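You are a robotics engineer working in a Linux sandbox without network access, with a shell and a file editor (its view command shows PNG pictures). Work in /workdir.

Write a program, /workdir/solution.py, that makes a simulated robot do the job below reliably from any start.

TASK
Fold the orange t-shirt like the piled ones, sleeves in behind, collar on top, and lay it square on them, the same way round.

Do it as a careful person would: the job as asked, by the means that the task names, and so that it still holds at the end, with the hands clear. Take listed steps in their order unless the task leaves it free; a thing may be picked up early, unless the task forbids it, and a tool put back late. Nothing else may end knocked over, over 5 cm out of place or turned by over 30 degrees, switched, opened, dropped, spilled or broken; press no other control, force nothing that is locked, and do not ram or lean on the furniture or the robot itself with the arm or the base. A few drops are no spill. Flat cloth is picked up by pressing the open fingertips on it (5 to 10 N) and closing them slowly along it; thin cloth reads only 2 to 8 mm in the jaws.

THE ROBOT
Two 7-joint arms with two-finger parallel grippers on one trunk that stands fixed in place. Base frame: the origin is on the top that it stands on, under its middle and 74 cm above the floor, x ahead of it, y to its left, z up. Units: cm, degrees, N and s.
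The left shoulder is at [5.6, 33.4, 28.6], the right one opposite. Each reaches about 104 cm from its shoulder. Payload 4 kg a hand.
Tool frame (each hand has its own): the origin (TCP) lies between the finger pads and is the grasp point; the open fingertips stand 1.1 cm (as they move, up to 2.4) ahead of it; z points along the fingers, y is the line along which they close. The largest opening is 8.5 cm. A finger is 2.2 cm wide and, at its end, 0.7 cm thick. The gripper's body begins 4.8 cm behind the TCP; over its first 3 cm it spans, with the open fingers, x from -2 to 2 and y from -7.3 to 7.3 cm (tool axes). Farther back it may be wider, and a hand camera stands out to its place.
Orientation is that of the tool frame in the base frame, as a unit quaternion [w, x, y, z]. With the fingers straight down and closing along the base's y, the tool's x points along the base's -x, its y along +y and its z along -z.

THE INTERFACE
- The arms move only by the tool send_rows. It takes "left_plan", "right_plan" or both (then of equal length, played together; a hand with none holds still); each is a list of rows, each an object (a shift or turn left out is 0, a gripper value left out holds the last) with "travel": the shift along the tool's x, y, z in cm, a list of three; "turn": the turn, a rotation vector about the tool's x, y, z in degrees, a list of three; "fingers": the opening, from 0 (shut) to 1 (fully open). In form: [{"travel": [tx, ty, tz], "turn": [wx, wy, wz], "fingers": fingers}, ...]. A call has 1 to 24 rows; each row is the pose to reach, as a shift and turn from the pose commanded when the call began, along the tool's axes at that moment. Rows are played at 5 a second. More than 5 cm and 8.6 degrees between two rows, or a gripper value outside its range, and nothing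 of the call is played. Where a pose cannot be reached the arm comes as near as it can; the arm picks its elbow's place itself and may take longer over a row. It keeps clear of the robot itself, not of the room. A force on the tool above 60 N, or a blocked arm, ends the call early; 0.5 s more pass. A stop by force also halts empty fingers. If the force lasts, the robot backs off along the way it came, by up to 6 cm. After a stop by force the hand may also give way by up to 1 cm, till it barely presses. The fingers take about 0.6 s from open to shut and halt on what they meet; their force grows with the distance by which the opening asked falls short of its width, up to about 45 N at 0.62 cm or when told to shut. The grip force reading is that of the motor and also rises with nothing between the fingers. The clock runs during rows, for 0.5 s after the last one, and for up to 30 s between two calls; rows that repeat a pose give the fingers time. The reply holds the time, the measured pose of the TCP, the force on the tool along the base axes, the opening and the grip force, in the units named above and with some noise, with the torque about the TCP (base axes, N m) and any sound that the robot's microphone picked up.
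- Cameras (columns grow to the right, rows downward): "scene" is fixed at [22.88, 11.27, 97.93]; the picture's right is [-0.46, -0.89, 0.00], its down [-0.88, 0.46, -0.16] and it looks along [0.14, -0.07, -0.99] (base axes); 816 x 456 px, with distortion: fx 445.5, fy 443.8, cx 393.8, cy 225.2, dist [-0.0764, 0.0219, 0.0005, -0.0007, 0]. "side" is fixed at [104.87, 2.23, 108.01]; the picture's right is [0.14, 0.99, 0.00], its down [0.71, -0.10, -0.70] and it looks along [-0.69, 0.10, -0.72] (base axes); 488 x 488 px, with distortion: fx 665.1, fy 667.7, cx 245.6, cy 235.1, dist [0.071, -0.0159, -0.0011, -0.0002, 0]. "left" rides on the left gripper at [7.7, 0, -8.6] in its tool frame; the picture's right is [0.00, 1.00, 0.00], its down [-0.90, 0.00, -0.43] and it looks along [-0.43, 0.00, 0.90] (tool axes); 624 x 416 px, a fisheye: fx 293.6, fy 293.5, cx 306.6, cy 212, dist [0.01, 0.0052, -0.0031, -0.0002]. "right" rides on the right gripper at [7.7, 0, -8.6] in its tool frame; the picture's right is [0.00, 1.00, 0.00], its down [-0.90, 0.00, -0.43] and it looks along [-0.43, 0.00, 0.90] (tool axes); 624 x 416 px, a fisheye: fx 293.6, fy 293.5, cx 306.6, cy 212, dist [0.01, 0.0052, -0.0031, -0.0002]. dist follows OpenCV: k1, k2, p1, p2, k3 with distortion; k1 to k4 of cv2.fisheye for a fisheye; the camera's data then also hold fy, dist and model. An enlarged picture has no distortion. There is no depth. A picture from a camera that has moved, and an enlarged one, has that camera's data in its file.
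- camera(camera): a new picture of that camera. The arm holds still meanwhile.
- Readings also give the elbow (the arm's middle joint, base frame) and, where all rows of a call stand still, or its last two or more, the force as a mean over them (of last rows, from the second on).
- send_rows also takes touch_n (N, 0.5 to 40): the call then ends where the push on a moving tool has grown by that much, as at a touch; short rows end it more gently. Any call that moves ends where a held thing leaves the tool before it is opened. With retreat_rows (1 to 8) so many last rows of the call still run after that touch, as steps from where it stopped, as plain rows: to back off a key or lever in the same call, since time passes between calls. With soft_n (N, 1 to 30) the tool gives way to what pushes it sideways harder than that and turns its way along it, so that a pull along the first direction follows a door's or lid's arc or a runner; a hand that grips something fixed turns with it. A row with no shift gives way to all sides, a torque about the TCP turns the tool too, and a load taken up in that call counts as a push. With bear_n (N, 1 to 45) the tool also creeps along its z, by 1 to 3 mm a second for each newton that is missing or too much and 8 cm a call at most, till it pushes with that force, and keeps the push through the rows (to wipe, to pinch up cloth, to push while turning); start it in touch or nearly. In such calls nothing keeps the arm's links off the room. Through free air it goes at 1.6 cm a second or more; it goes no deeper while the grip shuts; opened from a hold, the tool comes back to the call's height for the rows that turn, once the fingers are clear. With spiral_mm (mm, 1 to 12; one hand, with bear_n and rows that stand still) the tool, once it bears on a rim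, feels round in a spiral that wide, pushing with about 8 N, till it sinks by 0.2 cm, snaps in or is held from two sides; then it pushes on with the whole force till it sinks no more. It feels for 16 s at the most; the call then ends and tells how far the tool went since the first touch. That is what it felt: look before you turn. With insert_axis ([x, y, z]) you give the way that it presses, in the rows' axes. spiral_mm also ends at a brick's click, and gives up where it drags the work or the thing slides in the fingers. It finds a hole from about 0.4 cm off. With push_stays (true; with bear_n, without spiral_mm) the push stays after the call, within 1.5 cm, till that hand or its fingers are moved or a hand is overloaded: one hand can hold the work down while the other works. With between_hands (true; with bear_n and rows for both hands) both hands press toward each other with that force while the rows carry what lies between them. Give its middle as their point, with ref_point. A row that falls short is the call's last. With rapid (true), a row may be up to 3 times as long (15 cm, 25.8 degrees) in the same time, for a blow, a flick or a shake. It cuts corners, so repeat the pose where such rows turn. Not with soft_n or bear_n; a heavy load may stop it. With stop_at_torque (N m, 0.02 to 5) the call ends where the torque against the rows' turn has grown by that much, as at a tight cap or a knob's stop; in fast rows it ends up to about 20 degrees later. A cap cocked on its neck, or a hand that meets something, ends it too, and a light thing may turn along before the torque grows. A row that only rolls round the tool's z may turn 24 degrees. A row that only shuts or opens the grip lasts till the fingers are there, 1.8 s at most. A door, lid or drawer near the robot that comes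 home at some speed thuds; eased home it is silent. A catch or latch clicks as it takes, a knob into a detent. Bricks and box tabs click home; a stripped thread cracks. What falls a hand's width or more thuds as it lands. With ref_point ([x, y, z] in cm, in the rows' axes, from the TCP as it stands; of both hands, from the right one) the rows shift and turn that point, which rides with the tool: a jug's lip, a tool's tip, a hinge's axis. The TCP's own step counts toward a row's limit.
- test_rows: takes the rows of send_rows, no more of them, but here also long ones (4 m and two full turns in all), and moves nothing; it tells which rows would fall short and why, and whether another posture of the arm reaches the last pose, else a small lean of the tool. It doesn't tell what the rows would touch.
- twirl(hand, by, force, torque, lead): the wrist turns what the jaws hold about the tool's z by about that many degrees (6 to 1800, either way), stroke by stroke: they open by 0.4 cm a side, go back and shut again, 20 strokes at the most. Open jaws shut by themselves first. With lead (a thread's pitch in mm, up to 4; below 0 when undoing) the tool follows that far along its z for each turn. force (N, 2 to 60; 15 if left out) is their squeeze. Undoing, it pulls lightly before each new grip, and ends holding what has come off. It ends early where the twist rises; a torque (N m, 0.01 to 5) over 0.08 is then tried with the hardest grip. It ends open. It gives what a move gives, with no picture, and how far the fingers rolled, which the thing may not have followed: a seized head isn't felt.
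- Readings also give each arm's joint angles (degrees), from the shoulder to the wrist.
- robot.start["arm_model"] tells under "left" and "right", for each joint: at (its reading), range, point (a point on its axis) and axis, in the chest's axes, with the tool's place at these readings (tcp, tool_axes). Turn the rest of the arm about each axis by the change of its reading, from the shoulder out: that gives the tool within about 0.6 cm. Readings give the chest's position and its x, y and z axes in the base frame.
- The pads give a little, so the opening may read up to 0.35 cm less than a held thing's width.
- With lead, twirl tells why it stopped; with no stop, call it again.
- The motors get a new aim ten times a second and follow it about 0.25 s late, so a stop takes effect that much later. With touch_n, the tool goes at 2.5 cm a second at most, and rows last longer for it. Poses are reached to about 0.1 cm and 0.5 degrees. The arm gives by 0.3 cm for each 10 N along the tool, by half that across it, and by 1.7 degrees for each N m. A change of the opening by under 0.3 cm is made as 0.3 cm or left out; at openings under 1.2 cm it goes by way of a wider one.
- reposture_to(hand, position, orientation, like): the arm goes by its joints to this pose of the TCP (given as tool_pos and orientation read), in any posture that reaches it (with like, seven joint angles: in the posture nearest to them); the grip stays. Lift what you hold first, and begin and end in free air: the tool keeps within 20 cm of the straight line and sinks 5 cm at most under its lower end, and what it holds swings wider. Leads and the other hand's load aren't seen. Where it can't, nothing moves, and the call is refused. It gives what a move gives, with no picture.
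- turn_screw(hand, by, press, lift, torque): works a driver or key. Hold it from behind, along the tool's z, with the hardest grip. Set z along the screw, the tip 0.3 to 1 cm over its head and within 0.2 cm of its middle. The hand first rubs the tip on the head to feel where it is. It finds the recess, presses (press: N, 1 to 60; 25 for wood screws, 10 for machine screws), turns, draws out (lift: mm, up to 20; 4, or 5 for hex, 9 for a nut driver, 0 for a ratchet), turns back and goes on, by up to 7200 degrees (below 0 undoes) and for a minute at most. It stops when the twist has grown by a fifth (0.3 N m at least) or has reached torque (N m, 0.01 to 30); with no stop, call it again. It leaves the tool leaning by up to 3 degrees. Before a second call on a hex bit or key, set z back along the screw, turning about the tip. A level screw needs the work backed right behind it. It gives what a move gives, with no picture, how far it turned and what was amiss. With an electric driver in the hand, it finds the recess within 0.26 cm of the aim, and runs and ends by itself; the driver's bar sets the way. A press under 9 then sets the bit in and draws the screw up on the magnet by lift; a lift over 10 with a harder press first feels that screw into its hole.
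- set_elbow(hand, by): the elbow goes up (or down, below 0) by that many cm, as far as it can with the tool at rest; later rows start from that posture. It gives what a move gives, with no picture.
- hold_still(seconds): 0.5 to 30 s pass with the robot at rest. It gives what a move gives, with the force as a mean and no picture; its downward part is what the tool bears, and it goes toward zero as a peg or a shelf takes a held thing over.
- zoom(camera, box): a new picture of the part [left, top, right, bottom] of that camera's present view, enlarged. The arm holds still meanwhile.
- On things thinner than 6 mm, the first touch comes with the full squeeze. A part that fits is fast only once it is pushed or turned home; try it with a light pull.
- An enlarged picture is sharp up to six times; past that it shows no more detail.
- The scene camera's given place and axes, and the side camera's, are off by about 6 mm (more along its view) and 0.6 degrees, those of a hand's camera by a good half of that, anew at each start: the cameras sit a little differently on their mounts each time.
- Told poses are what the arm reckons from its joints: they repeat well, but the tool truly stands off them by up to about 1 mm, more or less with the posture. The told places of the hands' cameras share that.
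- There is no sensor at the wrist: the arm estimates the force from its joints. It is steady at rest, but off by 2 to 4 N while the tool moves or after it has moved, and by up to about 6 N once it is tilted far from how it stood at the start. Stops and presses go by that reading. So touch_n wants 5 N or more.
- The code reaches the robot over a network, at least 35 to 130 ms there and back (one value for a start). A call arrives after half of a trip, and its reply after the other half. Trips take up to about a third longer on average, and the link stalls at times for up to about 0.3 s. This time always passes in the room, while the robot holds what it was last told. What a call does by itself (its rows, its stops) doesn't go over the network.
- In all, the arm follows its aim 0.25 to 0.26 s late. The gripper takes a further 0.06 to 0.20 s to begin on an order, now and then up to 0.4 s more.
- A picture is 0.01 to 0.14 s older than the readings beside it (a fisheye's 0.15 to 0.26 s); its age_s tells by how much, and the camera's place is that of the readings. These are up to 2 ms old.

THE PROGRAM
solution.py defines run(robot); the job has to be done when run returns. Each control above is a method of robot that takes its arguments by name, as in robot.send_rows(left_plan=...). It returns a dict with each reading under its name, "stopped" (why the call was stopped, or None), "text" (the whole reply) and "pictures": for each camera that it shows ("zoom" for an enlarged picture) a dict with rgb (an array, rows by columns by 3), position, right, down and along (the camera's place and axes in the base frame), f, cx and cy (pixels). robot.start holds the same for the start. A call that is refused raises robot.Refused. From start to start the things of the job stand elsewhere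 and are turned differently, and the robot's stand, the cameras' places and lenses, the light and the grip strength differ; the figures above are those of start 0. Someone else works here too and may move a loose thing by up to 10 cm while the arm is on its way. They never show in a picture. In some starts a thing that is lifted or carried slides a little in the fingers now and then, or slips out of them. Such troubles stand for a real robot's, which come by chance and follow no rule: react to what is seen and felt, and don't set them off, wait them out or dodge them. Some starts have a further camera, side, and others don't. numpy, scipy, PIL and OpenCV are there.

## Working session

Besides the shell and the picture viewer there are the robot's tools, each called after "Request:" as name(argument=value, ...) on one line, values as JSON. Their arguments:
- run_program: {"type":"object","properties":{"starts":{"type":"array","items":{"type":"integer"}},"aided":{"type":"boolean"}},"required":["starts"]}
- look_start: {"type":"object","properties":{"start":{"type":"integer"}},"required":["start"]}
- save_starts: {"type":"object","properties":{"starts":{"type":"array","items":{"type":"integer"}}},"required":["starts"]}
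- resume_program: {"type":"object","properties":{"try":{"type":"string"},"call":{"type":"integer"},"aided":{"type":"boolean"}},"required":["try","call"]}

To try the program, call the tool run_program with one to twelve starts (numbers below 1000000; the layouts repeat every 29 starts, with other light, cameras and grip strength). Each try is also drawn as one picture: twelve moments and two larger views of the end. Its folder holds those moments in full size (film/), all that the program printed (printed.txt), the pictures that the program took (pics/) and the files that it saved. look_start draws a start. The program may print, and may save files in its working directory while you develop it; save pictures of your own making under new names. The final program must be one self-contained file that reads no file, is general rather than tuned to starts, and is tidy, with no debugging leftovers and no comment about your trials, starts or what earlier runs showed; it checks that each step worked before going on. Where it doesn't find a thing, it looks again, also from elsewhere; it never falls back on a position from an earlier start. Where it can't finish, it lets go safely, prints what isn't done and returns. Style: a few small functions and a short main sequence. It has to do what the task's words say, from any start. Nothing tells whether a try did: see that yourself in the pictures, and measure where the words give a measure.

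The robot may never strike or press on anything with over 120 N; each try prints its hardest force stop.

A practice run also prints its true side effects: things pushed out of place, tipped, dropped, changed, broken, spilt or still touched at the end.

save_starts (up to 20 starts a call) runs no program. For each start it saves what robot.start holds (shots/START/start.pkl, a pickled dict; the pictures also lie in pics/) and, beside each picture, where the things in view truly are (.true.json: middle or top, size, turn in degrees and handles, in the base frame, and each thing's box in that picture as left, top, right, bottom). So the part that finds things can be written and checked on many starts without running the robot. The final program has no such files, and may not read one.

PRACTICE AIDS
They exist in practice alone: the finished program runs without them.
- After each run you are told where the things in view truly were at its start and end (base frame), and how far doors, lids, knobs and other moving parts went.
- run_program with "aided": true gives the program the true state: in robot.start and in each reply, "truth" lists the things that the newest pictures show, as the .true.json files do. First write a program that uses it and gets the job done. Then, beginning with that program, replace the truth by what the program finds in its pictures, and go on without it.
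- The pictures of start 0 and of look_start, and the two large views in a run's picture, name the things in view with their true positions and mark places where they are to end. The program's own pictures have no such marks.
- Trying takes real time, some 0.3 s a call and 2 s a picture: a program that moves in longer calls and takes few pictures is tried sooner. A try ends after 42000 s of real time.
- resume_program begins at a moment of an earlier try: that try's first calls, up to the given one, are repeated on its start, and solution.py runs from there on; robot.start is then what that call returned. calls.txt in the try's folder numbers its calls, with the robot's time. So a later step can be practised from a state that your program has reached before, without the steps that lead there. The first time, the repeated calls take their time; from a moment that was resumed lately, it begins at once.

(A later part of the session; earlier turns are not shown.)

View /workdir/tmp/a.png

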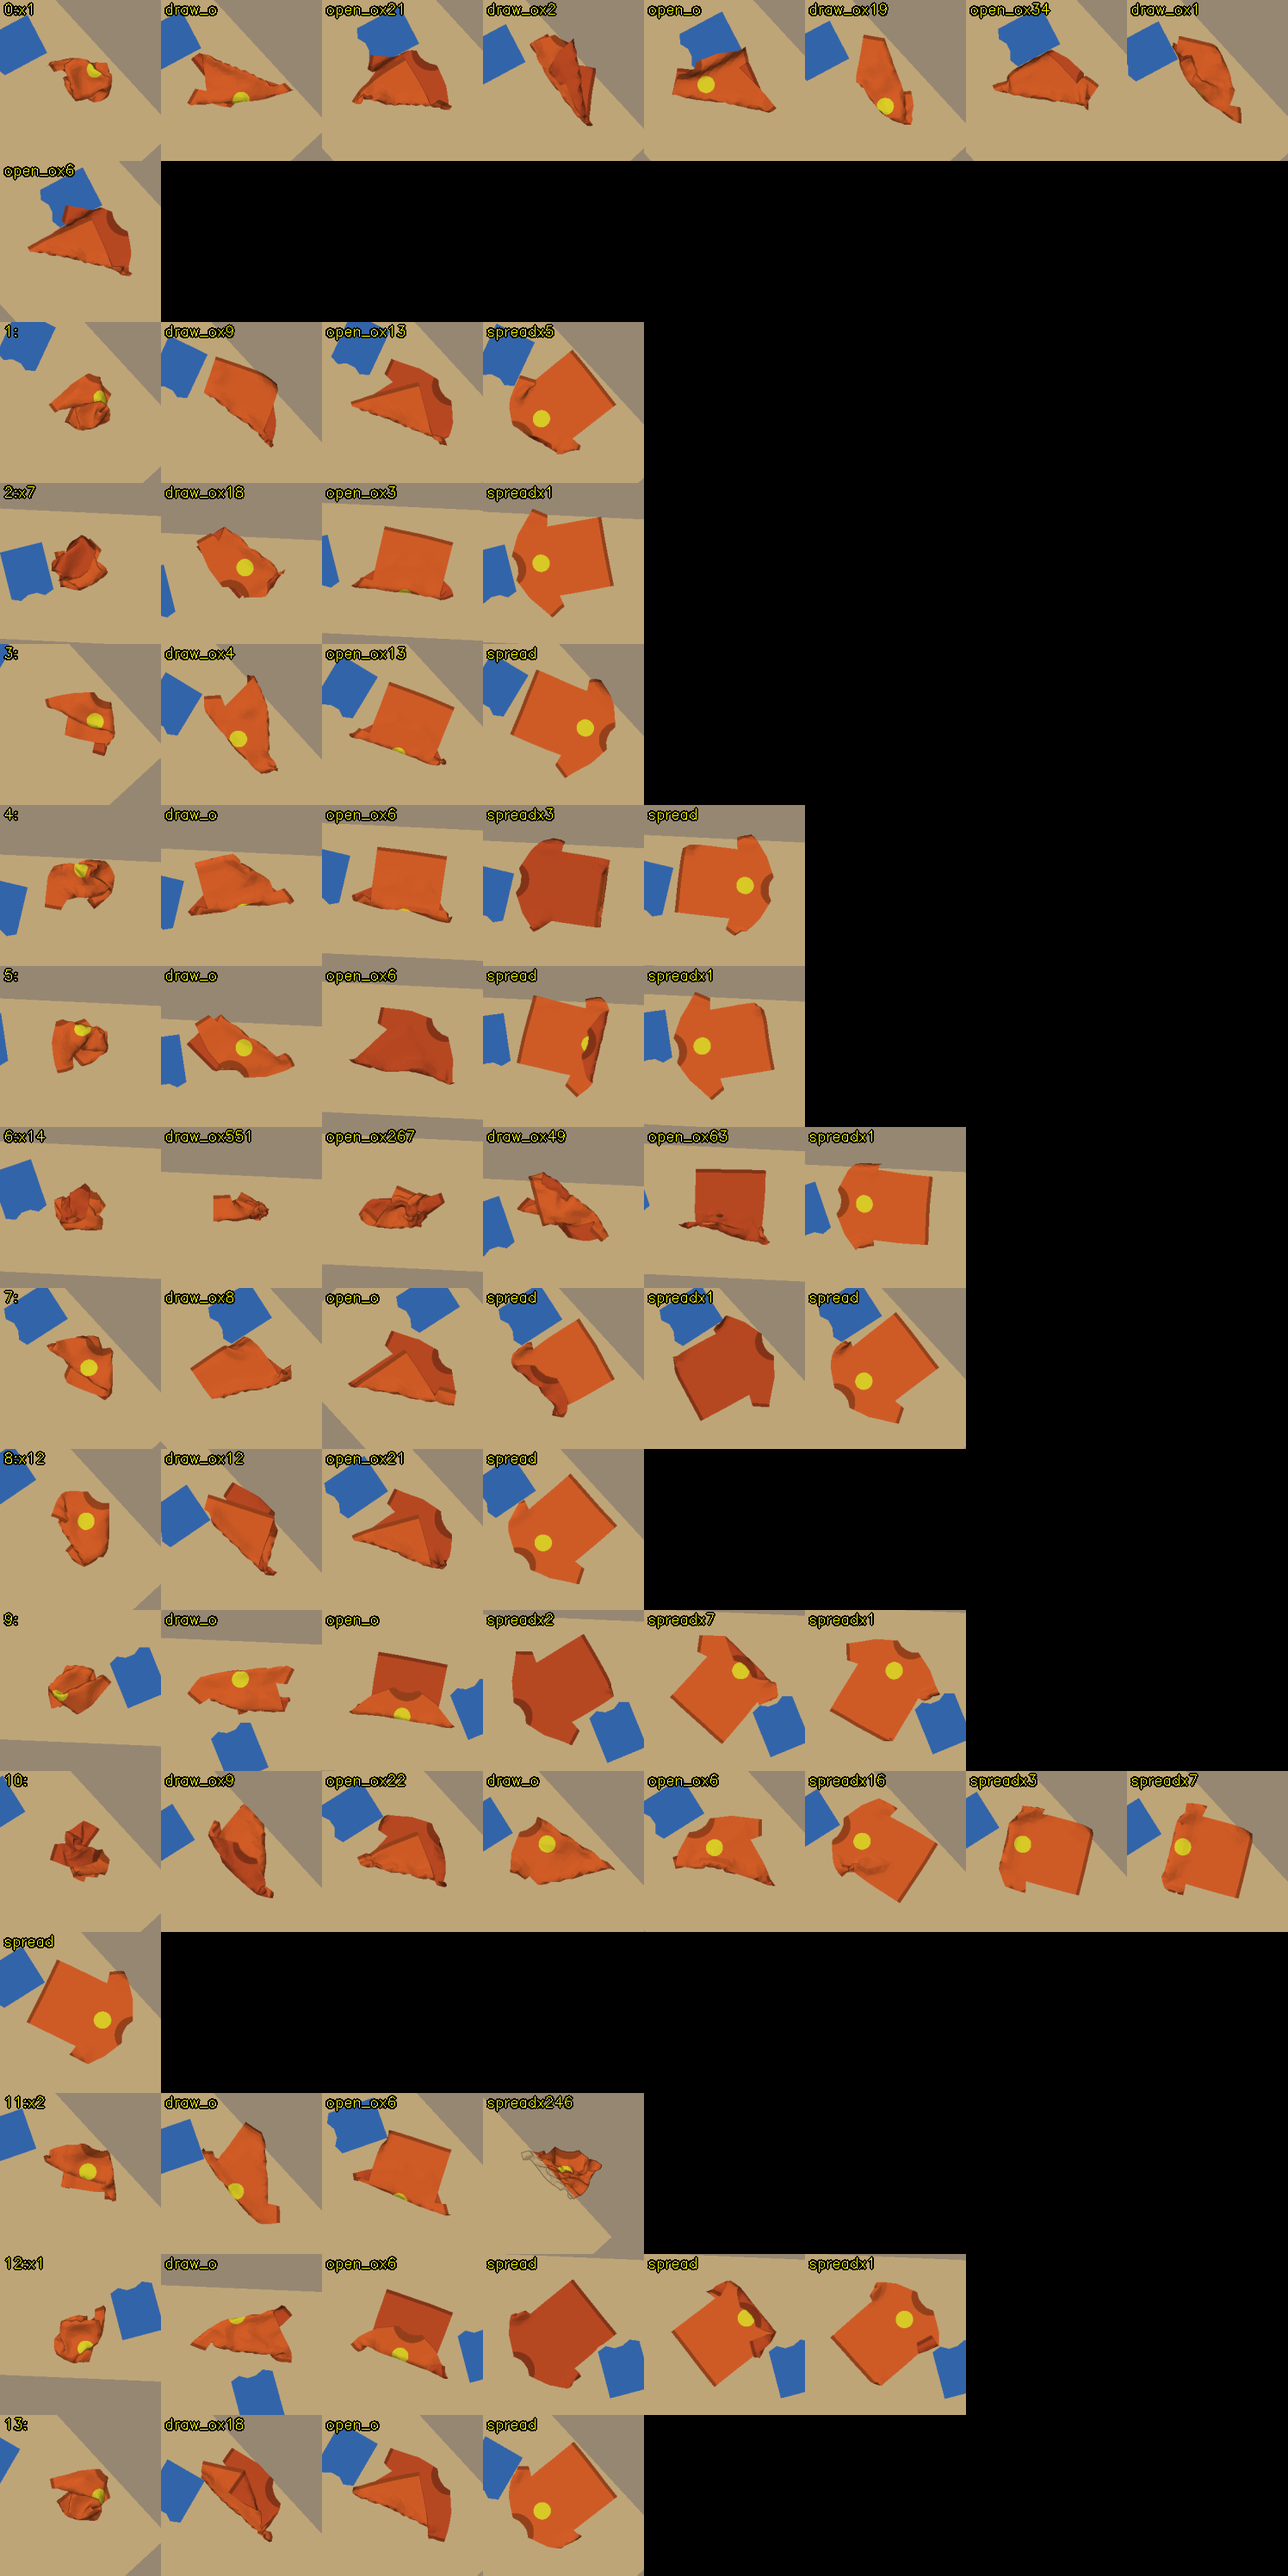

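```bash
cd /workdir; wc -l src/*; cat src/d_job.py
```

```text
   59 src/a_base.py
  201 src/b_see.py
  251 src/c_arm.py
  474 src/d_job.py
  985 total


# ---------------------------------------------------------------- places

SURVEY = (43 + 26j, 43 - 26j)
HANGING = 4  # the stop of a route at which the cloth hangs ready to be laid
FOLD, STRIP = 8.4, 9.2  # how far from its middle the shirt is pinched to tuck a side under, and where that fold ends up
COLLAR_END, WAIST, HEM_END = -3.9, -23.3, -39.5  # where along its length it is pinched
BODY = trace([-1.7, NECK, SHOULDER, HEM, np.conj(HEM), np.conj(SHOULDER), np.conj(NECK), -1.7], 7)
SLEEVES = np.array([-9 + 19j, -15 + 22j, -9 - 19j, -15 - 22j])


class Scene:
    """The table and the pile as last seen."""

    def __init__(self, pictures):
        top, self.foreign = find_table(pictures)
        self.edge, self.pile = depth_in(top), None
        self.clear = self.clearance()

    def clearance(self):
        taken = self.foreign | (np.abs(MAP[..., None] - FOOTINGS) < 6).any(2)
        return -depth_in(taken | self.on_pile(MAP))

    def on_pile(self, places, margin=0.5):
        if not self.pile:
            return np.zeros(np.shape(places), bool)
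        return (np.abs(xy(self.pile.frame.local(places))) < np.array(self.pile[1:]) / 2 + margin).all(-1)

    def note_pile(self, picture):
        """Take the pile's place from a picture; tell if it shows that, or shows the pile where it was."""
        view = read_view(picture, PILE_TOP - 1.2)
        pile = find_pile(view)
        if pile:
            self.pile = pile
            self.clear = self.clearance()
        return bool(pile) or area(view.blue) > 250 and self.on_pile(MAP[view.blue], 1).mean() > 0.97

    def sites(self):
        """All the frames worth trying on the table, in a column."""
        spots = MAP[::10, ::10][(self.edge[::10, ::10] > 0) & (self.clear[::10, ::10] > 0)]
        spots = spots[(spots.real > 8) & (np.abs(spots) < 70)]
        return Frame(*(grid.reshape(-1, 1) for grid in np.meshgrid(spots, heading(np.arange(0, 360, 10)))))

    def crowding(self, places):
        """How badly cloth at each row of places would hang over the edge or lie against something."""
        costs = (over(1 - lookup(self.edge, places)) / 3) ** 2 + (over(2.5 - lookup(self.clear, places)) / 2) ** 2
        return costs.sum(-1)

    def straying(self, places, height):
        """How badly a hand at these places would leave the free part of the table."""
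        off = over(4 - lookup(self.edge, places))
        if np.ndim(height) or height >= LOW:
            return (np.minimum(off, over(np.abs(places) - 55)) / 2) ** 2
        return ((off + over(5 - lookup(self.clear, places)) + over(np.abs(places) - 58) / 2) / 2) ** 2

    def effort(self, left, right, height=0):
        """How awkward it is to have the hands at each row of places."""
        return (pair_cost(left, right) + self.straying(left, height) + self.straying(right, height)).sum(-1)


def choose_site(sites, costs, planner, tries=3):
    """The best of a few promising sites once the ways there are planned: the cost, the site and the ways."""
    results = []
    for _ in range(tries):
        k = np.argmin(costs)
        if results and costs[k] + 1.5 > min(result[0] for result in results):
            break
        site = Frame(sites.origin[k, 0], sites.ahead[k, 0])
        cost, ways = planner(site)
        results.append((cost + costs[k], site, ways))
        alike = (np.abs(sites.origin - site.origin) < 9) & (np.abs(sites.ahead - site.ahead) < 0.4)
        costs = np.where(alike[:, 0], np.inf, costs)
    return cheapest(results)


def cheapest(results):
    return min(results, key=lambda result: result[0])


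def laying_stops(length, drag, floor=0, end=1.0):
    """Distances along a site and heights by which hanging cloth of that length is laid down on it."""
    shares = np.array([0.96, 0.72, 0.48, 0.24])
    along = np.r_[-length - drag - 2, -(length + drag) * shares, -2, 0]
    return along, floor + np.r_[length + 3, length * shares + 0.5, end + 2.5, end]


def route(hold, toward, site, stops, turn):
    """Places, angles and heights from a hold, up over the cloth that lies toward that side, to the stops at a site."""
    along, heights = stops
    peeled, shares = hold.origin + toward * heights[0] / 4, np.array([0, 1 / 3, 2 / 3])
    places = np.r_[hold.origin, peeled + shares * (site.world(along[0]) - peeled), site.world(along)]
    angles = bearing(hold.ahead) + turn * np.r_[0, shares, np.ones(len(along))]
    return places, angles, np.r_[0, 0.7 * heights[0], heights[0] + 3, heights[0] + 3, heights]


def solo_ways(hold, toward, site, stops, twist=0, yaw=0):
    """The two ways for one hand to carry cloth by a hold, turning it either way round."""
    turn = wrap(bearing(site.ahead / hold.ahead) + twist)
    routes = [route(hold, toward, site, stops, turn + more) for more in (0, -360 * np.sign(turn))]
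    return [make_pose(places, heights, angles + yaw) for places, angles, heights in routes]


def pair_ways(hold, toward, site, stops, left, widening=1):
    """Ways for two hands that carry cloth by the places left and -left of a hold, without crossing."""
    start, end = (wrap(bearing(frame.ahead * left / 1j)) for frame in (hold, site))
    places, angles, heights = route(hold, toward, site, stops, end - start)
    left = left * np.where(np.arange(len(places)) > HANGING, widening, 1)
    return {hand: make_pose(places + sign * left * heading(angles), heights, angles + 90)
            for hand, sign in zip(HANDS, (1, -1))}


def carrying_cost(scene, sites, stops, left):
    along, heights = (values[[0, 2, 3, 4]] for values in stops)
    return (0.7 * scene.effort(sites.world(along + left), sites.world(along - left), heights)
            + scene.effort(sites.world(left), sites.world(-left)))


def folding_cost(scene, sites):
    """How awkward it would be to fold a shirt that lies at these sites, and to pile it."""
    collars, hems = (sites.world(end + FOLD * np.array([1j, -1j])) for end in (COLLAR_END, HEM_END))
    tucking = np.minimum(scene.effort(collars, hems), scene.effort(hems, collars))
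    piling = np.minimum(*(scene.effort(sites.world(WAIST + left), sites.world(WAIST - left))
                          + pair_cost(*(scene.pile.frame.world(np.array([-9, 9]) + at) for at in (left, -left))).sum()
                          for left in (7j, -7j)))
    return tucking + piling + scene.crowding(sites.world(BODY)) + 0.2 * scene.crowding(sites.world(SLEEVES))


# ---------------------------------------------------------------- looking

def look_pose(hand, place, height=46):
    outward = unit(place - BASE[hand])
    distance = np.clip(abs(place - BASE[hand]) - 5, 16, 55)
    return make_pose(BASE[hand] + distance * outward, height, bearing(outward), min(distance - 14, 12) * outward)


def look_at(rig, place, height=46):
    """A picture of a place from the nearer free hand."""
    hand, *others = sorted(set(HANDS) - rig.holding, key=lambda hand: abs(place - BASE[hand]))
    goals = {hand: look_pose(hand, place, height), **{other: rest_pose(other) for other in others}}
    rig.travel(goals, 8.5)
    for twisted in filter(rig.twisted, goals):
        rig.settle(twisted, goals[twisted])
    return rig.picture(hand)


def survey(rig):
    """Raise both hands and take stock of the table: the scene, and roughly where the shirt lies."""
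    for hand, place in zip(HANDS, SURVEY):
        rig.settle(hand, look_pose(hand, place, 48))
    pictures = [rig.picture(hand) for hand in HANDS]
    shirt, blue = (max(masks, key=area) for masks in zip(*((view.shirt, view.blue) for view in map(read_view, pictures))))
    scene = Scene(pictures)
    look_for_pile(rig, scene, MAP[blue].mean() if blue.any() else 30)
    return scene, MAP[shirt].mean() if shirt.any() else 30


def look_for_pile(rig, scene, guess):
    for place in (guess, guess + 8j, guess - 8j, *SURVEY):
        if scene.note_pile(look_at(rig, place)):
            return scene.pile
    raise Setback("the pile is not in full view")


def look_for_shirt(rig, guess, height=0.4):
    """A view of the whole shirt, looked for at a guess first."""
    for place in (guess, *SURVEY, 25, 20 + 55j, 20 - 55j):
        for looks_left in (2, 1, 0):
            view = read_view(look_at(rig, place), height)
            if area(view.shirt) < 100:
                break
            if not looks_left or area(morph(view.shirt, cv2.MORPH_DILATE, 1) & ~view.seen) < 4:
                return view
            place = MAP[view.shirt].mean()
    raise Setback("the shirt is nowhere to be seen")


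def check_unmoved(rig, hand, shirt, place):
    view = read_view(rig.picture(hand))
    near = view.seen & (np.abs(MAP - place) < 7)
    if area(near & (view.shirt != shirt)) > 0.25 * area(near):
        raise Setback("the shirt has been moved")


# ---------------------------------------------------------------- handling

GAPE, RUB, PRESS = 3, 0.34, 6  # the opening of the fingers as they are set on the cloth


def pinch(rig, scene, ways, shirt, outward=0, thickness=0.4):
    """Take hold where the low ways begin. The finger on the inner side stays put, so the cloth does too."""
    grips = {hand: way[0] for hand, way in ways.items() if way[0, 2] < LOW}
    shifts, landings = {}, {}
    for hand, grip in grips.items():
        axis, floor = heading(grip[3] + 90), PILE_TOP * scene.on_pile(place_of(grip), 1)
        shifts[hand] = make_pose(axis * (outward / axis).real * GAPE / 2, 0, 0)
        landings[hand] = raised(grip + shifts[hand], floor + 1.1 * np.sin(np.radians(np.hypot(*grip[4:]))))
    rig.travel({hand: raised(landings[hand], HOVER) if hand in grips else way[0] for hand, way in ways.items()}, GAPE)
    for hand, grip in grips.items():
        check_unmoved(rig, hand, shirt, place_of(grip))
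    rig.move({hand: [raised(pose, thickness + 0.9)] for hand, pose in landings.items()})
    press_and_close(rig, landings, shifts)
    rig.holding.update(grips)


def press_and_close(rig, landings, shifts):
    for hand, pose in landings.items():
        rig.move({hand: [raised(pose, -1)]}, touch_n=PRESS)
    openings, shares = np.r_[np.linspace(GAPE, 1.3, 4)[1:], 0, 0], np.array([0.2, 0.4, 0.6, 0.85, 0.85])[:, None]
    rubs = {hand: make_pose(RUB * np.array([1, -0.5, 0.5, -0.5, 0.5]) * heading(pose[3]), 0, 0) for hand, pose in landings.items()}
    rig.move({hand: rig.pose(hand) - shares * shifts[hand] + rubs[hand] for hand in landings}, openings)


def carry(rig, ways, first=1, last=None, step=4.4):
    """Lead the hands through that part of their ways with the cloth held."""
    arrived = rig.move({hand: way[first:last] for hand, way in ways.items()}, step=step)
    if not all(map(rig.holds, rig.holding)):
        raise Setback("the shirt is not in the fingers")
    if not arrived:
        raise Setback("a hand was held up")


def let_go(rig, onward=0, opening=2.5):
    """Open the hands, stroke the pinched edge flat along that way, and lift them."""
    poses = {hand: rig.pose(hand) for hand in rig.holding}
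    rig.holding.clear()
    stroke = make_pose(np.array([0, 0.5, 1, 1]) * onward, [0, 0.2, 0.8, HOVER], 0)
    rig.glide({hand: pose + stroke for hand, pose in poses.items()}, opening)


def put_down(rig, scene):
    """Lower whatever is still held on a free part of the table, and let go."""
    if rig.holding:
        middle = np.mean([place_of(rig.pose(hand)) for hand in rig.holding])
        room = np.minimum(np.minimum(scene.edge, scene.clear), 18) - np.abs(MAP - middle) / 4 - over(20 - MAP.real)
        shift = MAP.flat[room.argmax()] - middle
        if any(map(rig.holds, rig.holding)):
            rig.glide({hand: make_pose(place_of(pose) + shift, [max(pose[2], 20), LOW], pose[3])
                      for hand, pose in ((hand, rig.pose(hand)) for hand in rig.holding)})
        let_go(rig)


# ---------------------------------------------------------------- spreading

CORNER_INSET, CORNER_DRAG, FACE_UP = 2.0, 6, -3
FAR_INSET = 5
TWISTS = (50, -40, 140)  # how far the hanging shirt is turned before it is trailed, round by round


def outermost(scene, shirt, score):
    """The frame at the point of the outline with the best score, among those that fingers can be set on."""
    ring = outline(shirt)
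    hindrance = 4 * over(1 - lookup(scene.edge, ring)) + 2 * over(1.5 - lookup(scene.clear, ring))
    return corner_at(shirt, ring[np.argmax(score(ring) - hindrance)])


def broad_corner(scene, shirt):
    middle, rounded = MAP[shirt].mean(), depth_in(morph(shirt, cv2.MORPH_OPEN, 3))
    return outermost(scene, shirt, lambda ring: np.abs(ring - middle) + 0.8 * lookup(rounded, ring))


def next_corner(scene, shirt, held, rounds):
    """A corner to try: after a round that failed, the far end of that round or else one that was not held."""
    if not held:
        return broad_corner(scene, shirt)
    if rounds % 3:
        return outermost(scene, shirt, lambda ring: np.abs(ring - held[0]) - np.abs(ring - held[1]) / 2)
    return outermost(scene, shirt, lambda ring: np.abs(ring - MAP[shirt].mean()) - sum(over(12 - np.abs(ring - at)) for at in held))


def draw_out(rig, scene, shirt, corner, twist):
    """Lift the shirt by a corner and trail it along the table; give the frame of that corner."""
    hold, sites, stops = Frame(corner.world(-CORNER_INSET), corner.ahead), scene.sites(), laying_stops(42, CORNER_DRAG)
    ends = [sites.origin, sites.world(-39)][::-1 if scene.pile.frame.ahead.real < 0 else 1]
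    costs = scene.effort(*ends) + scene.crowding(sites.world(np.add.outer([-8j, 8j], [-12, -22, -32, -41]).ravel()))
    stop_places, results = sites.world(stops[0][::2]), []
    for hand in HANDS:
        def planner(site):
            ways = solo_ways(hold, -hold.ahead, site, stops, twist)
            return cheapest([plan_ways({hand: way}, (0, -15, 15)) for way in ways])

        carrying = reach_cost(hand, stop_places) + scene.straying(stop_places, stops[1][::2])
        results.append(choose_site(sites, costs + carrying.sum(1) + reach_cost(hand, hold.origin), planner))
    _, site, ways = cheapest(results)
    pinch(rig, scene, ways, shirt)
    carry(rig, ways, 1, HANGING + 1)
    carry(rig, ways, HANGING + 1)
    let_go(rig)
    return site


def stretch(rig, ways):
    """Draw the hands apart till the hanging cloth is taut, and fit the rest of their ways to that width."""
    outward = {hand: make_pose(unit(place_of(ways[hand][-1] - ways[OTHER[hand]][-1])), 0, 0) for hand in HANDS}
    reach = (52 - abs(place_of(rig.pose("left") - rig.pose("right")))) / 2
    rig.move({hand: [rig.pose(hand) + reach * outward[hand]] for hand in HANDS}, touch_n=5)
    return {hand: way + (dot(rig.pose(hand) - way[-1], outward[hand]) - 0.5) * outward[hand] for hand, way in ways.items()}


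def open_out(rig, scene, trail):
    """Take both ends of the trailed shirt, hang it taut and lay it down; give its place and the places held."""
    shirt = look_for_shirt(rig, trail.world(-20)).shirt
    near = outermost(scene, shirt, lambda ring: trail.local(ring).real - np.abs(trail.local(ring).imag) / 4)
    far = outermost(scene, shirt, lambda ring: np.abs(ring - near.origin))
    far = Frame(far.world(CORNER_INSET - FAR_INSET), far.ahead)
    span = near.world(-CORNER_INSET) - far.world(-CORNER_INSET)
    sites, stops, results = scene.sites(), laying_stops(32, 3), []
    for nearward, leftward in itertools.product((1j, -1j), repeat=2):
        hold, left = Frame(far.world(-CORNER_INSET) + span / 2, unit(span) / nearward), leftward * abs(span) / 2
        corners = dict(zip(HANDS, (near, far) if nearward == leftward else (far, near)))

        def planner(site):
            ways = pair_ways(hold, 0, site, stops, left, 46 / abs(span))
            for hand, corner in corners.items():
                ways[hand][0, 3] += np.clip(wrap(bearing((corner.ahead / span) ** 2)) / 2, -45, 45)
            return plan_ways(ways, (0, -20, 20))

        shoulders = [sites.world(-8 + 22 * nearward), sites.world(-23 + 8 * nearward)][::round((nearward / leftward).real)]
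        cloth = np.add.outer([0, -15, -30], [-20j, -7j, 7j, 20j]).ravel()
        costs = carrying_cost(scene, sites, stops, 23 * leftward) + scene.effort(*shoulders) + scene.crowding(sites.world(cloth))
        costs += sum(over(np.abs(sites.world(-13) - base) - 58)[:, 0] / 6 for base in BASE.values()) ** 2
        costs += np.abs(sites.ahead - hold.ahead)[:, 0] ** 2 / 2 + FACE_UP * (nearward.imag < 0)
        if pair_cost(hold.world(left), hold.world(-left)) < pair_cost(hold.world(-left), hold.world(left)) + 3:
            results.append(choose_site(sites, costs, planner))
    _, site, ways = cheapest(results)
    pinch(rig, scene, ways, shirt)
    carry(rig, ways, 1, HANGING + 1)
    ways = stretch(rig, ways)
    carry(rig, ways, HANGING + 1)
    let_go(rig, 2 * site.ahead)
    return site.world(-13), [place_of(way[-1]) for way in sorted(ways.values(), key=lambda way: abs(place_of(way[0]) - near.origin))]


SHOULDER_GRIP = 12.5


def edge_grips(shirt, frame, across, deeper=0):
    """A hold for two hands, that far across a frame and just inside the cloth's edge ahead; and its left place."""
    local = frame.local(MAP[morph(shirt, cv2.MORPH_OPEN, 1)])
    left, right = (frame.world(local[np.argmax(local.real - 4 * np.abs(local.imag - side))] - GAPE - deeper)
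                   for side in (across, -across))
    return Frame((left + right) / 2, unit(left - right) / 1j), 1j * abs(left - right) / 2


def spread(rig, scene, view, frame, by_shoulders):
    """Lift the shirt by the end that the frame points to, and lay it face up where it can be folded."""
    hold, across = edge_grips(view.shirt, frame, SHOULDER_GRIP if by_shoulders else 13.3)
    outward, length, neck = hold.ahead, 35 if by_shoulders else 38, 7
    if area(view.printed) < 1.5:
        hold = Frame(hold.origin, -outward)
    sites, stops, results = scene.sites(), laying_stops(length, 3), []
    flats = Frame(sites.world(neck), sites.ahead) if by_shoulders else Frame(sites.world(-length), -sites.ahead)
    folding = folding_cost(scene, flats)
    for left in (across, -across):
        costs = folding + carrying_cost(scene, sites, stops, left) + pair_cost(hold.world(left), hold.world(-left))
        results.append(choose_site(sites, costs, lambda site: plan_ways(pair_ways(hold, -outward, site, stops, left), (0, -25, 25, -55, 55))))
    _, site, ways = cheapest(results)
    pinch(rig, scene, ways, view.shirt, outward)
    carry(rig, ways, 1, HANGING + 1)
    carry(rig, ways, HANGING + 1)
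    let_go(rig, 4 * site.ahead)
    return site.world(-14)


def lay_flat(rig, scene, place):
    """Get the shirt to lie flat, face up, at a good site; give its frame, at the neck."""
    held, rounds, spreads = [], 0, 0
    for _ in range(9):
        view = look_for_shirt(rig, place)
        whole, misfit = match(view.shirt, SKIRT + YOKE)
        (upper, upper_misfit), (skirt, skirt_misfit) = (
            min((match(view.shirt, edges) for edges in kinds), key=lambda fit: fit[1])
            for kinds in ((UPPER_EDGE, mirrored(UPPER_EDGE)), (SKIRT,)))
        if misfit < 0.9:
            extra = folding_cost(scene, Frame(*np.reshape(whole, (2, 1, 1))))[0] - folding_cost(scene, scene.sites()).min()
            if area(view.printed) > 10 and extra < 10 + 10 * spreads:
                return whole
            place, spreads = spread(rig, scene, view, whole, True), spreads + 1
        elif upper_misfit < 0.65:
            place, spreads = spread(rig, scene, view, upper, True), spreads + 1
        elif skirt_misfit < 0.75:
            by_shoulders = skirt.local(MAP[view.shirt]).real.max() > -5
            place = spread(rig, scene, view, skirt if by_shoulders else Frame(skirt.origin, -skirt.ahead), by_shoulders)
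        else:
            trail = draw_out(rig, scene, view.shirt, next_corner(scene, view.shirt, held, rounds), TWISTS[rounds % 3])
            (place, held), rounds = open_out(rig, scene, trail), rounds + 1
    raise Setback("the shirt would not lie flat")


# ---------------------------------------------------------------- folding

def shape(left, right):
    """The edges that show of a shirt that is that wide to either side of its middle."""
    return [[-1.3 - 8j, *NECKLINE, -1.3 + 8j], [HEM.real + 17 + 1j * left, HEM.real + 1j * left, HEM.real - 1j * right, HEM.real + 17 - 1j * right]]


def tuck(rig, scene, shirt, frame, side, drag):
    """Lift one fold line till the side beyond it hangs free, and lay the line back with that side underneath."""
    outward = 1j * side * frame.ahead
    local = frame.local(MAP[shirt])
    line = local.real[np.abs(local.imag - side * (FOLD - 1)) < 1]
    ends = min(np.percentile(line, 99.5) - 2.7, COLLAR_END + 1), line.min() + 2
    inward, heights = np.array([0, 4.2, 14, 7, -drag]), [0, 10.4, 16, 8, 1.2]
    ways = [make_pose(frame.world(end + 1j * side * FOLD) - inward * outward, heights, bearing(frame.ahead)) for end in ends]
    _, ways = cheapest([plan_ways(dict(zip(order, ways)), (0, -12, 12)) for order in (HANDS, HANDS[::-1])])
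    pinch(rig, scene, ways, shirt)
    carry(rig, ways, 1, 3)
    carry(rig, ways, 3, step=3)
    let_go(rig, STROKE * outward)


STROKE = 2.5


def tuck_sides(rig, scene, frame):
    """Tuck both sides under, sleeves and all, till nothing stands out; give the strip's mask and box."""
    widths = {1: HEM.imag, -1: HEM.imag}
    for tucks_left in (4, 3, 2, 1, 0):
        shirt = look_for_shirt(rig, frame.world(-20), 0.6).shirt
        frame, misfit = match(shirt, shape(*widths.values()), frame)
        across = frame.local(MAP[morph(shirt, cv2.MORPH_OPEN, 0.5)]).imag
        standing_out = [side for side in widths if (side * across).max() > STRIP + 2]
        if not standing_out:
            return shirt, box_round(shirt, frame.ahead)
        if misfit > 1.6 or not tucks_left:
            raise Setback("the sides did not go under")
        side = max(standing_out, key=widths.get)
        tuck(rig, scene, shirt, frame, side, 1 * (widths[-side] > STRIP))
        widths[side] = STRIP


WAIST_INSET, SLACK, LAST, END = 2.3, 1.5, -9.5, 2.4


def pile_up(rig, scene, shirt, strip):
    """Lift the strip by its waist, so that it hangs doubled, and lay it on the pile with the collar half on top."""
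    pile = look_for_pile(rig, scene, scene.pile.frame.origin).frame
    waist = strip.length / 2 + WAIST
    local = strip.frame.local(MAP[shirt])
    low, high = np.percentile(local.imag[np.abs(local.real - waist) < 2], [1, 99])
    hold, across = Frame(strip.frame.world(waist + 0.5j * (low + high)), strip.frame.ahead), (high - low) / 2 - WAIST_INSET
    stops = LAST + (1 - WAIST) * np.array([1, 1, 0.5, 0]), PILE_TOP + np.array([2 - WAIST, -1 - WAIST, (END - 1 - WAIST) / 2, END])
    narrowing = 1 - SLACK / across * np.r_[0, np.ones(len(stops[0]) + 2), 0][:, None]
    plans = []
    for left in (1j * across, -1j * across):
        ways = pair_ways(hold, 0, pile, stops, left)
        middle = (ways["left"] + ways["right"]) / 2
        plans.append(plan_ways({hand: middle + (way - middle) * narrowing for hand, way in ways.items()}))
    _, ways = cheapest(plans)
    pinch(rig, scene, ways, shirt, 0, 1.2)
    carry(rig, ways, 1, HANGING + 1)
    carry(rig, ways, HANGING + 1, step=2.5)
    let_go(rig, 0, 3.5)


def misplacement(rig, scene):
    """How far the edges of the shirt lie from those of the pile, in cm."""
    pile = scene.pile
    local = xy(pile.frame.local(outline(look_for_shirt(rig, pile.frame.origin, PILE_TOP + 1).shirt)))
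    return np.abs(np.r_[local.max(0), -local.min(0)] - np.tile(pile[1:], 2) / 2).max()


def run(robot):
    rig = Rig(robot)
    scene, place = survey(rig)
    for _ in range(4):
        try:
            frame = lay_flat(rig, scene, place)
            pile_up(rig, scene, *tuck_sides(rig, scene, frame))
            print("off by %.1f" % misplacement(rig, scene))
            return
        except Setback as setback:
            print(setback)
            put_down(rig, scene)
```

```bash
cd /workdir; cat src/a_base.py src/b_see.py
```

```text
"""Fold the orange t-shirt like the piled ones and lay it square on them.

Places on the table are complex numbers (x + iy, cm) and directions are unit complex numbers.
A tool pose is [x, y, z, yaw, lean x, lean y]: the fingers point down but for the lean, and
yaw is the bearing of the hand's camera.
"""
import itertools
from collections import namedtuple

import cv2
import numpy as np
from scipy import ndimage
from scipy.spatial import cKDTree
from scipy.spatial.transform import Rotation


class Setback(Exception):
    """A step did not come out as it should."""


def heading(degrees):
    return np.exp(1j * np.radians(degrees))


def bearing(direction):
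    return np.degrees(np.angle(direction))


def unit(vector):
    return vector / (np.abs(vector) + 1e-9)


def wrap(degrees):
    return (degrees + 180) % 360 - 180


def over(value):
    return np.maximum(value, 0)


def xy(places):
    return np.stack([np.real(places), np.imag(places)], -1)


def trace(corners, step=0.5):
    """Evenly spaced points along a line through the corners."""
    corners = np.asarray(corners, complex)
    along = np.r_[0, np.cumsum(np.abs(np.diff(corners)))]
    return np.interp(np.arange(step / 2, along[-1], step), along, corners)


class Frame(namedtuple("Frame", "origin ahead")):
    """A place and a direction on the table; local points are ahead + i * leftward."""

    def world(self, local):
        return self.origin + self.ahead * local

    def local(self, world):
        return (world - self.origin) / self.ahead


# ---------------------------------------------------------------- seeing

CELL = 0.25
MAP_CORNER = -20 - 90j
MAP = MAP_CORNER + CELL * (np.arange(480)[:, None] + 1j * np.arange(720))


def lookup(layer, places):
    """The values of a map layer at these places."""
    cells = np.rint(xy(np.asarray(places) - MAP_CORNER) / CELL).astype(int)
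    return layer[np.clip(cells[..., 0], 0, MAP.shape[0] - 1), np.clip(cells[..., 1], 0, MAP.shape[1] - 1)]


def disc(radius):
    size = 2 * round(radius / CELL) + 1
    return cv2.getStructuringElement(cv2.MORPH_ELLIPSE, (size, size))


def morph(mask, operation, radius):
    return cv2.morphologyEx(mask.astype(np.uint8), operation, disc(radius)) > 0


def depth_in(mask):
    """How far each cell lies inside the mask, in cm; below 0 outside."""
    inside, outside = (cv2.distanceTransform(m.astype(np.uint8), cv2.DIST_L2, 5) for m in (mask, ~mask))
    return CELL * np.clip(inside - outside - np.where(mask, 0.5, -0.5), -400, 400)


def largest(mask):
    labels, count = ndimage.label(mask)
    return labels == 1 + np.argmax(np.bincount(labels.ravel())[1:]) if count else mask


def area(mask):
    return mask.sum() * CELL ** 2


def outline(mask):
    """The points round a mask, anticlockwise."""
    ring = max(cv2.findContours(mask.astype(np.uint8), cv2.RETR_EXTERNAL, cv2.CHAIN_APPROX_NONE)[0], key=len)
    return trace(MAP[ring[:, 0, 1], ring[:, 0, 0]], CELL)


def from_above(picture, height):
    """A hand camera's picture redrawn on the map, for things at that height; black where unseen."""
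    rays = np.dstack([MAP.real, MAP.imag, np.full(MAP.shape, height)]) - picture["position"]
    right, down, along = (rays @ np.asarray(picture[axis]) for axis in ("right", "down", "along"))
    off_axis = np.hypot(right, down) + 1e-9
    angle = np.arctan2(off_axis, along)
    scale = angle * np.polyval([*picture["dist"][3::-1], 1], angle ** 2) / off_axis
    columns = np.where(angle < 1.05, right * scale * picture["f"] + picture["cx"], -9)
    rows = down * scale * picture["fy"] + picture["cy"]
    return cv2.remap(picture["rgb"], columns.astype(np.float32), rows.astype(np.float32), cv2.INTER_LINEAR)


def tints(image, blur):
    """Redness, yellowness and brightness of each cell."""
    smooth = cv2.GaussianBlur(image.astype(np.float32), (0, 0), blur / CELL)
    red, green, blue = np.log(smooth + 6).transpose(2, 0, 1)
    return red - green, green - blue, smooth.max(2)


View = namedtuple("View", "shirt printed blue seen")


def read_view(picture, height=0.4):
    """Masks of the orange shirt, its yellow print, the blue pile and all that the picture shows."""
    image = from_above(picture, height)
    redness, yellowness, brightness = tints(image, 0.2)
    seen = morph(brightness > 28, cv2.MORPH_OPEN, 0.5)
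    bare = seen & (np.abs(redness - 0.2) < 0.3)
    bare_red, bare_yellow = (np.median(tint[bare]) if bare.any() else 0.2 for tint in (redness, yellowness))
    orange = seen & (redness > bare_red + 0.26)
    if area(orange) > 50:
        orange &= redness > (bare_red + np.percentile(redness[orange], 30)) / 2 - 0.03
    printed = morph(seen & ~orange & (yellowness > bare_yellow + 0.45), cv2.MORPH_OPEN, 0.5)
    printed &= morph(orange, cv2.MORPH_DILATE, 3)
    shirt = morph(morph(orange | printed, cv2.MORPH_CLOSE, 0.5), cv2.MORPH_OPEN, 0.5)
    shirt = ndimage.binary_fill_holes(largest(shirt))
    blue = largest(morph(seen & (redness + yellowness < bare_red + bare_yellow - 0.65), cv2.MORPH_OPEN, 0.5))
    return View(shirt, printed & shirt, ndimage.binary_fill_holes(blue), seen)


def grain_of(image):
    """The run of the stripes at each cell, as a doubled angle; long where they are all parallel."""
    shade = np.log(image[..., 1].astype(np.float32) + 6)
    slope_x, slope_y = np.gradient(cv2.GaussianBlur(shade, (0, 0), 1) - cv2.GaussianBlur(shade, (0, 0), 4))
    return ndimage.gaussian_filter(unit((slope_x + 1j * slope_y) ** 2), 1.5 / CELL)


def woodiness(picture):
    """How much each cell looks like the top before the robot (-2 to 2, 0 if unknown), and its grain."""
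    image, view = from_above(picture, 0), read_view(picture)
    redness, yellowness, brightness = tints(image, 0.7)
    cloth = morph(view.shirt | view.blue, cv2.MORPH_DILATE, 4)
    known = morph(view.seen & (brightness > 55), cv2.MORPH_ERODE, 2.5) & ~cloth
    sample = known & (np.abs(MAP - 20) < 25)
    hue, grain = yellowness - 1.7 * redness, grain_of(image)
    run = unit((grain * np.abs(grain) ** 6)[sample].sum())
    score = np.clip((hue - np.percentile(hue[sample], 60)) / 0.03 + 1.2, -1, 1)
    score += np.clip(((grain / run).real - 0.45) / 0.25, -1, 1)
    return np.where(cloth, 1, score * known), run


def find_table(pictures):
    """The bare table top: the rectangle that holds the most wood, less what stands on it."""
    scores, runs = zip(*map(woodiness, pictures))
    wood, places = ((np.sum(scores, 0) - 0.3) * (MAP.real > 10))[::2, ::2].ravel(), MAP[::2, ::2].ravel()
    best = -np.inf
    for across in np.sqrt(unit(sum(runs))) * heading(np.arange(-2, 2.1)):
        ways = across * 1j ** np.arange(4)
        reach = (places / ways[:, None]).real
        least = (FOOTINGS / ways[:, None]).real.max(1) + 4
        edges = least + 20
        for side in [*range(4)] * 2:
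            within = np.delete(reach < edges[:, None], side, 0).all(0) & (reach[side] > least[side])
            gain = np.cumsum(np.bincount((2 * (reach[side, within] - least[side])).astype(int), wood[within], 1))
            edges[side] = least[side] + (1 + np.argmax(gain)) / 2
        total = wood[(reach < edges[:, None]).all(0)].sum()
        if total > best:
            best, top = total, ((MAP / ways[:, None, None]).real < edges[:, None, None]).all(0)
    foreign = ndimage.gaussian_filter(np.max(scores, 0), 2 / CELL) < 0.2
    foreign = morph(foreign & top & (MAP.real > 20), cv2.MORPH_OPEN, 4)
    return top, morph(foreign, cv2.MORPH_DILATE, 4)


Box = namedtuple("Box", "frame length width")
PILE_TOP = 4.2


def find_pile(view):
    """The top shirt of the pile, its frame pointing to the collar; None if it is not in full view."""
    if area(view.blue) < 200 or (morph(view.blue, cv2.MORPH_DILATE, 1.5) & view.shirt).sum() > 150:
        return None
    middle, size, angle = cv2.minAreaRect(xy(outline(view.blue)).astype(np.float32))
    width, length = sorted(size)
    frame = Frame(complex(*middle), heading(angle + 90 * (size[1] > size[0])))
    local = frame.local(MAP[view.blue])
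    central = local.real[np.abs(local.imag) < 2]
    if central.max() + central.min() > 0:
        frame = Frame(frame.origin, -frame.ahead)
    return Box(frame, length, width) if area(view.blue) > 0.85 * length * width else None


# The flat shirt from the middle between its neck points: toward the collar + i * across.
NECK, SHOULDER, CUFF, ARMPIT, HEM = 5.35j, -4.2 + 14j, -12.7 + 24.3j, -17.4 + 15.3j, -41.5 + 15.3j
NECKLINE = [np.conj(NECK), -1.4 - 2.6j, -1.7, -1.4 + 2.6j, NECK]
UPPER_EDGE = [[-2 - 9.5j, *NECKLINE, SHOULDER, CUFF, -18.6 + 20.3j, ARMPIT]]
YOKE = [[-2.7 - 11j, *NECKLINE, -2.7 + 11j]]
SKIRT = [[HEM + 17, HEM, np.conj(HEM), np.conj(HEM) + 17]]


def mirrored(edges):
    return [np.conj(edge[::-1]) for edge in edges]


def frames_round(frame, shift, turn, shifts=5, turns=5):
    steps = np.linspace(-shift, shift, shifts)
    x, y, angle = (grid.reshape(-1, 1) for grid in np.meshgrid(steps, steps, np.linspace(-turn, turn, turns)))
    return Frame(frame.origin + x + 1j * y, frame.ahead * heading(angle))


def match(mask, edges, near=None):
    """The frame in which these anticlockwise edges lie best on the mask's outline, and their misfit in cm."""
    lines = [trace(edge, 1.0) for edge in edges]
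    inward = np.concatenate([1j * unit(np.gradient(line)) for line in lines])
    points, depth = np.concatenate(lines), depth_in(mask)
    pivot = points.mean()
    probes, wanted = np.r_[points + 0.6 * inward, points - 0.6 * inward] - pivot, np.repeat([0.6, -0.6], len(points))

    def best(frames, every=1):
        misses = np.minimum(np.abs(lookup(depth, frames.world(probes[::every])) - wanted[::every]), 2.5)
        errors = np.sqrt((misses ** 2).mean(1))
        return [(errors[k], Frame(frames.origin[k, 0], frames.ahead[k, 0])) for k in np.argsort(errors)[:12]]

    if near:
        seeds = best(frames_round(Frame(near.world(pivot), near.ahead), 6, 16, 13, 9))[:1]
    else:
        spots = MAP[::5, ::5][depth[::5, ::5] > -3]
        origins, angles = (grid.reshape(-1, 1) for grid in np.meshgrid(spots, np.arange(0, 360, 8)))
        seeds = best(Frame(origins, heading(angles)), 3)
    for shift, turn in ((1, 4), (0.3, 1.2)):
        seeds = [best(frames_round(frame, shift, turn))[0] for _, frame in seeds]
    error, frame = min(seeds, key=lambda seed: seed[0])
    return Frame(frame.world(-pivot), frame.ahead), error


def corner_at(mask, tip):
    """A frame at a place on the mask's outline that points out of the mask."""
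    return Frame(tip, unit(tip - MAP[mask & (np.abs(MAP - tip) < 5)].mean()))


def box_round(mask, ahead):
    """The tightest box round a mask that points roughly that way."""
    directions = ahead * heading(np.arange(-20, 20.1, 0.5))
    local = xy(outline(mask) / directions[:, None])
    low, high = np.percentile(local, [2, 98], axis=1)
    k = np.argmin((high - low).prod(1))
    return Box(Frame(complex(*(high + low)[k] / 2) * directions[k], directions[k]), *(high - low)[k])
```

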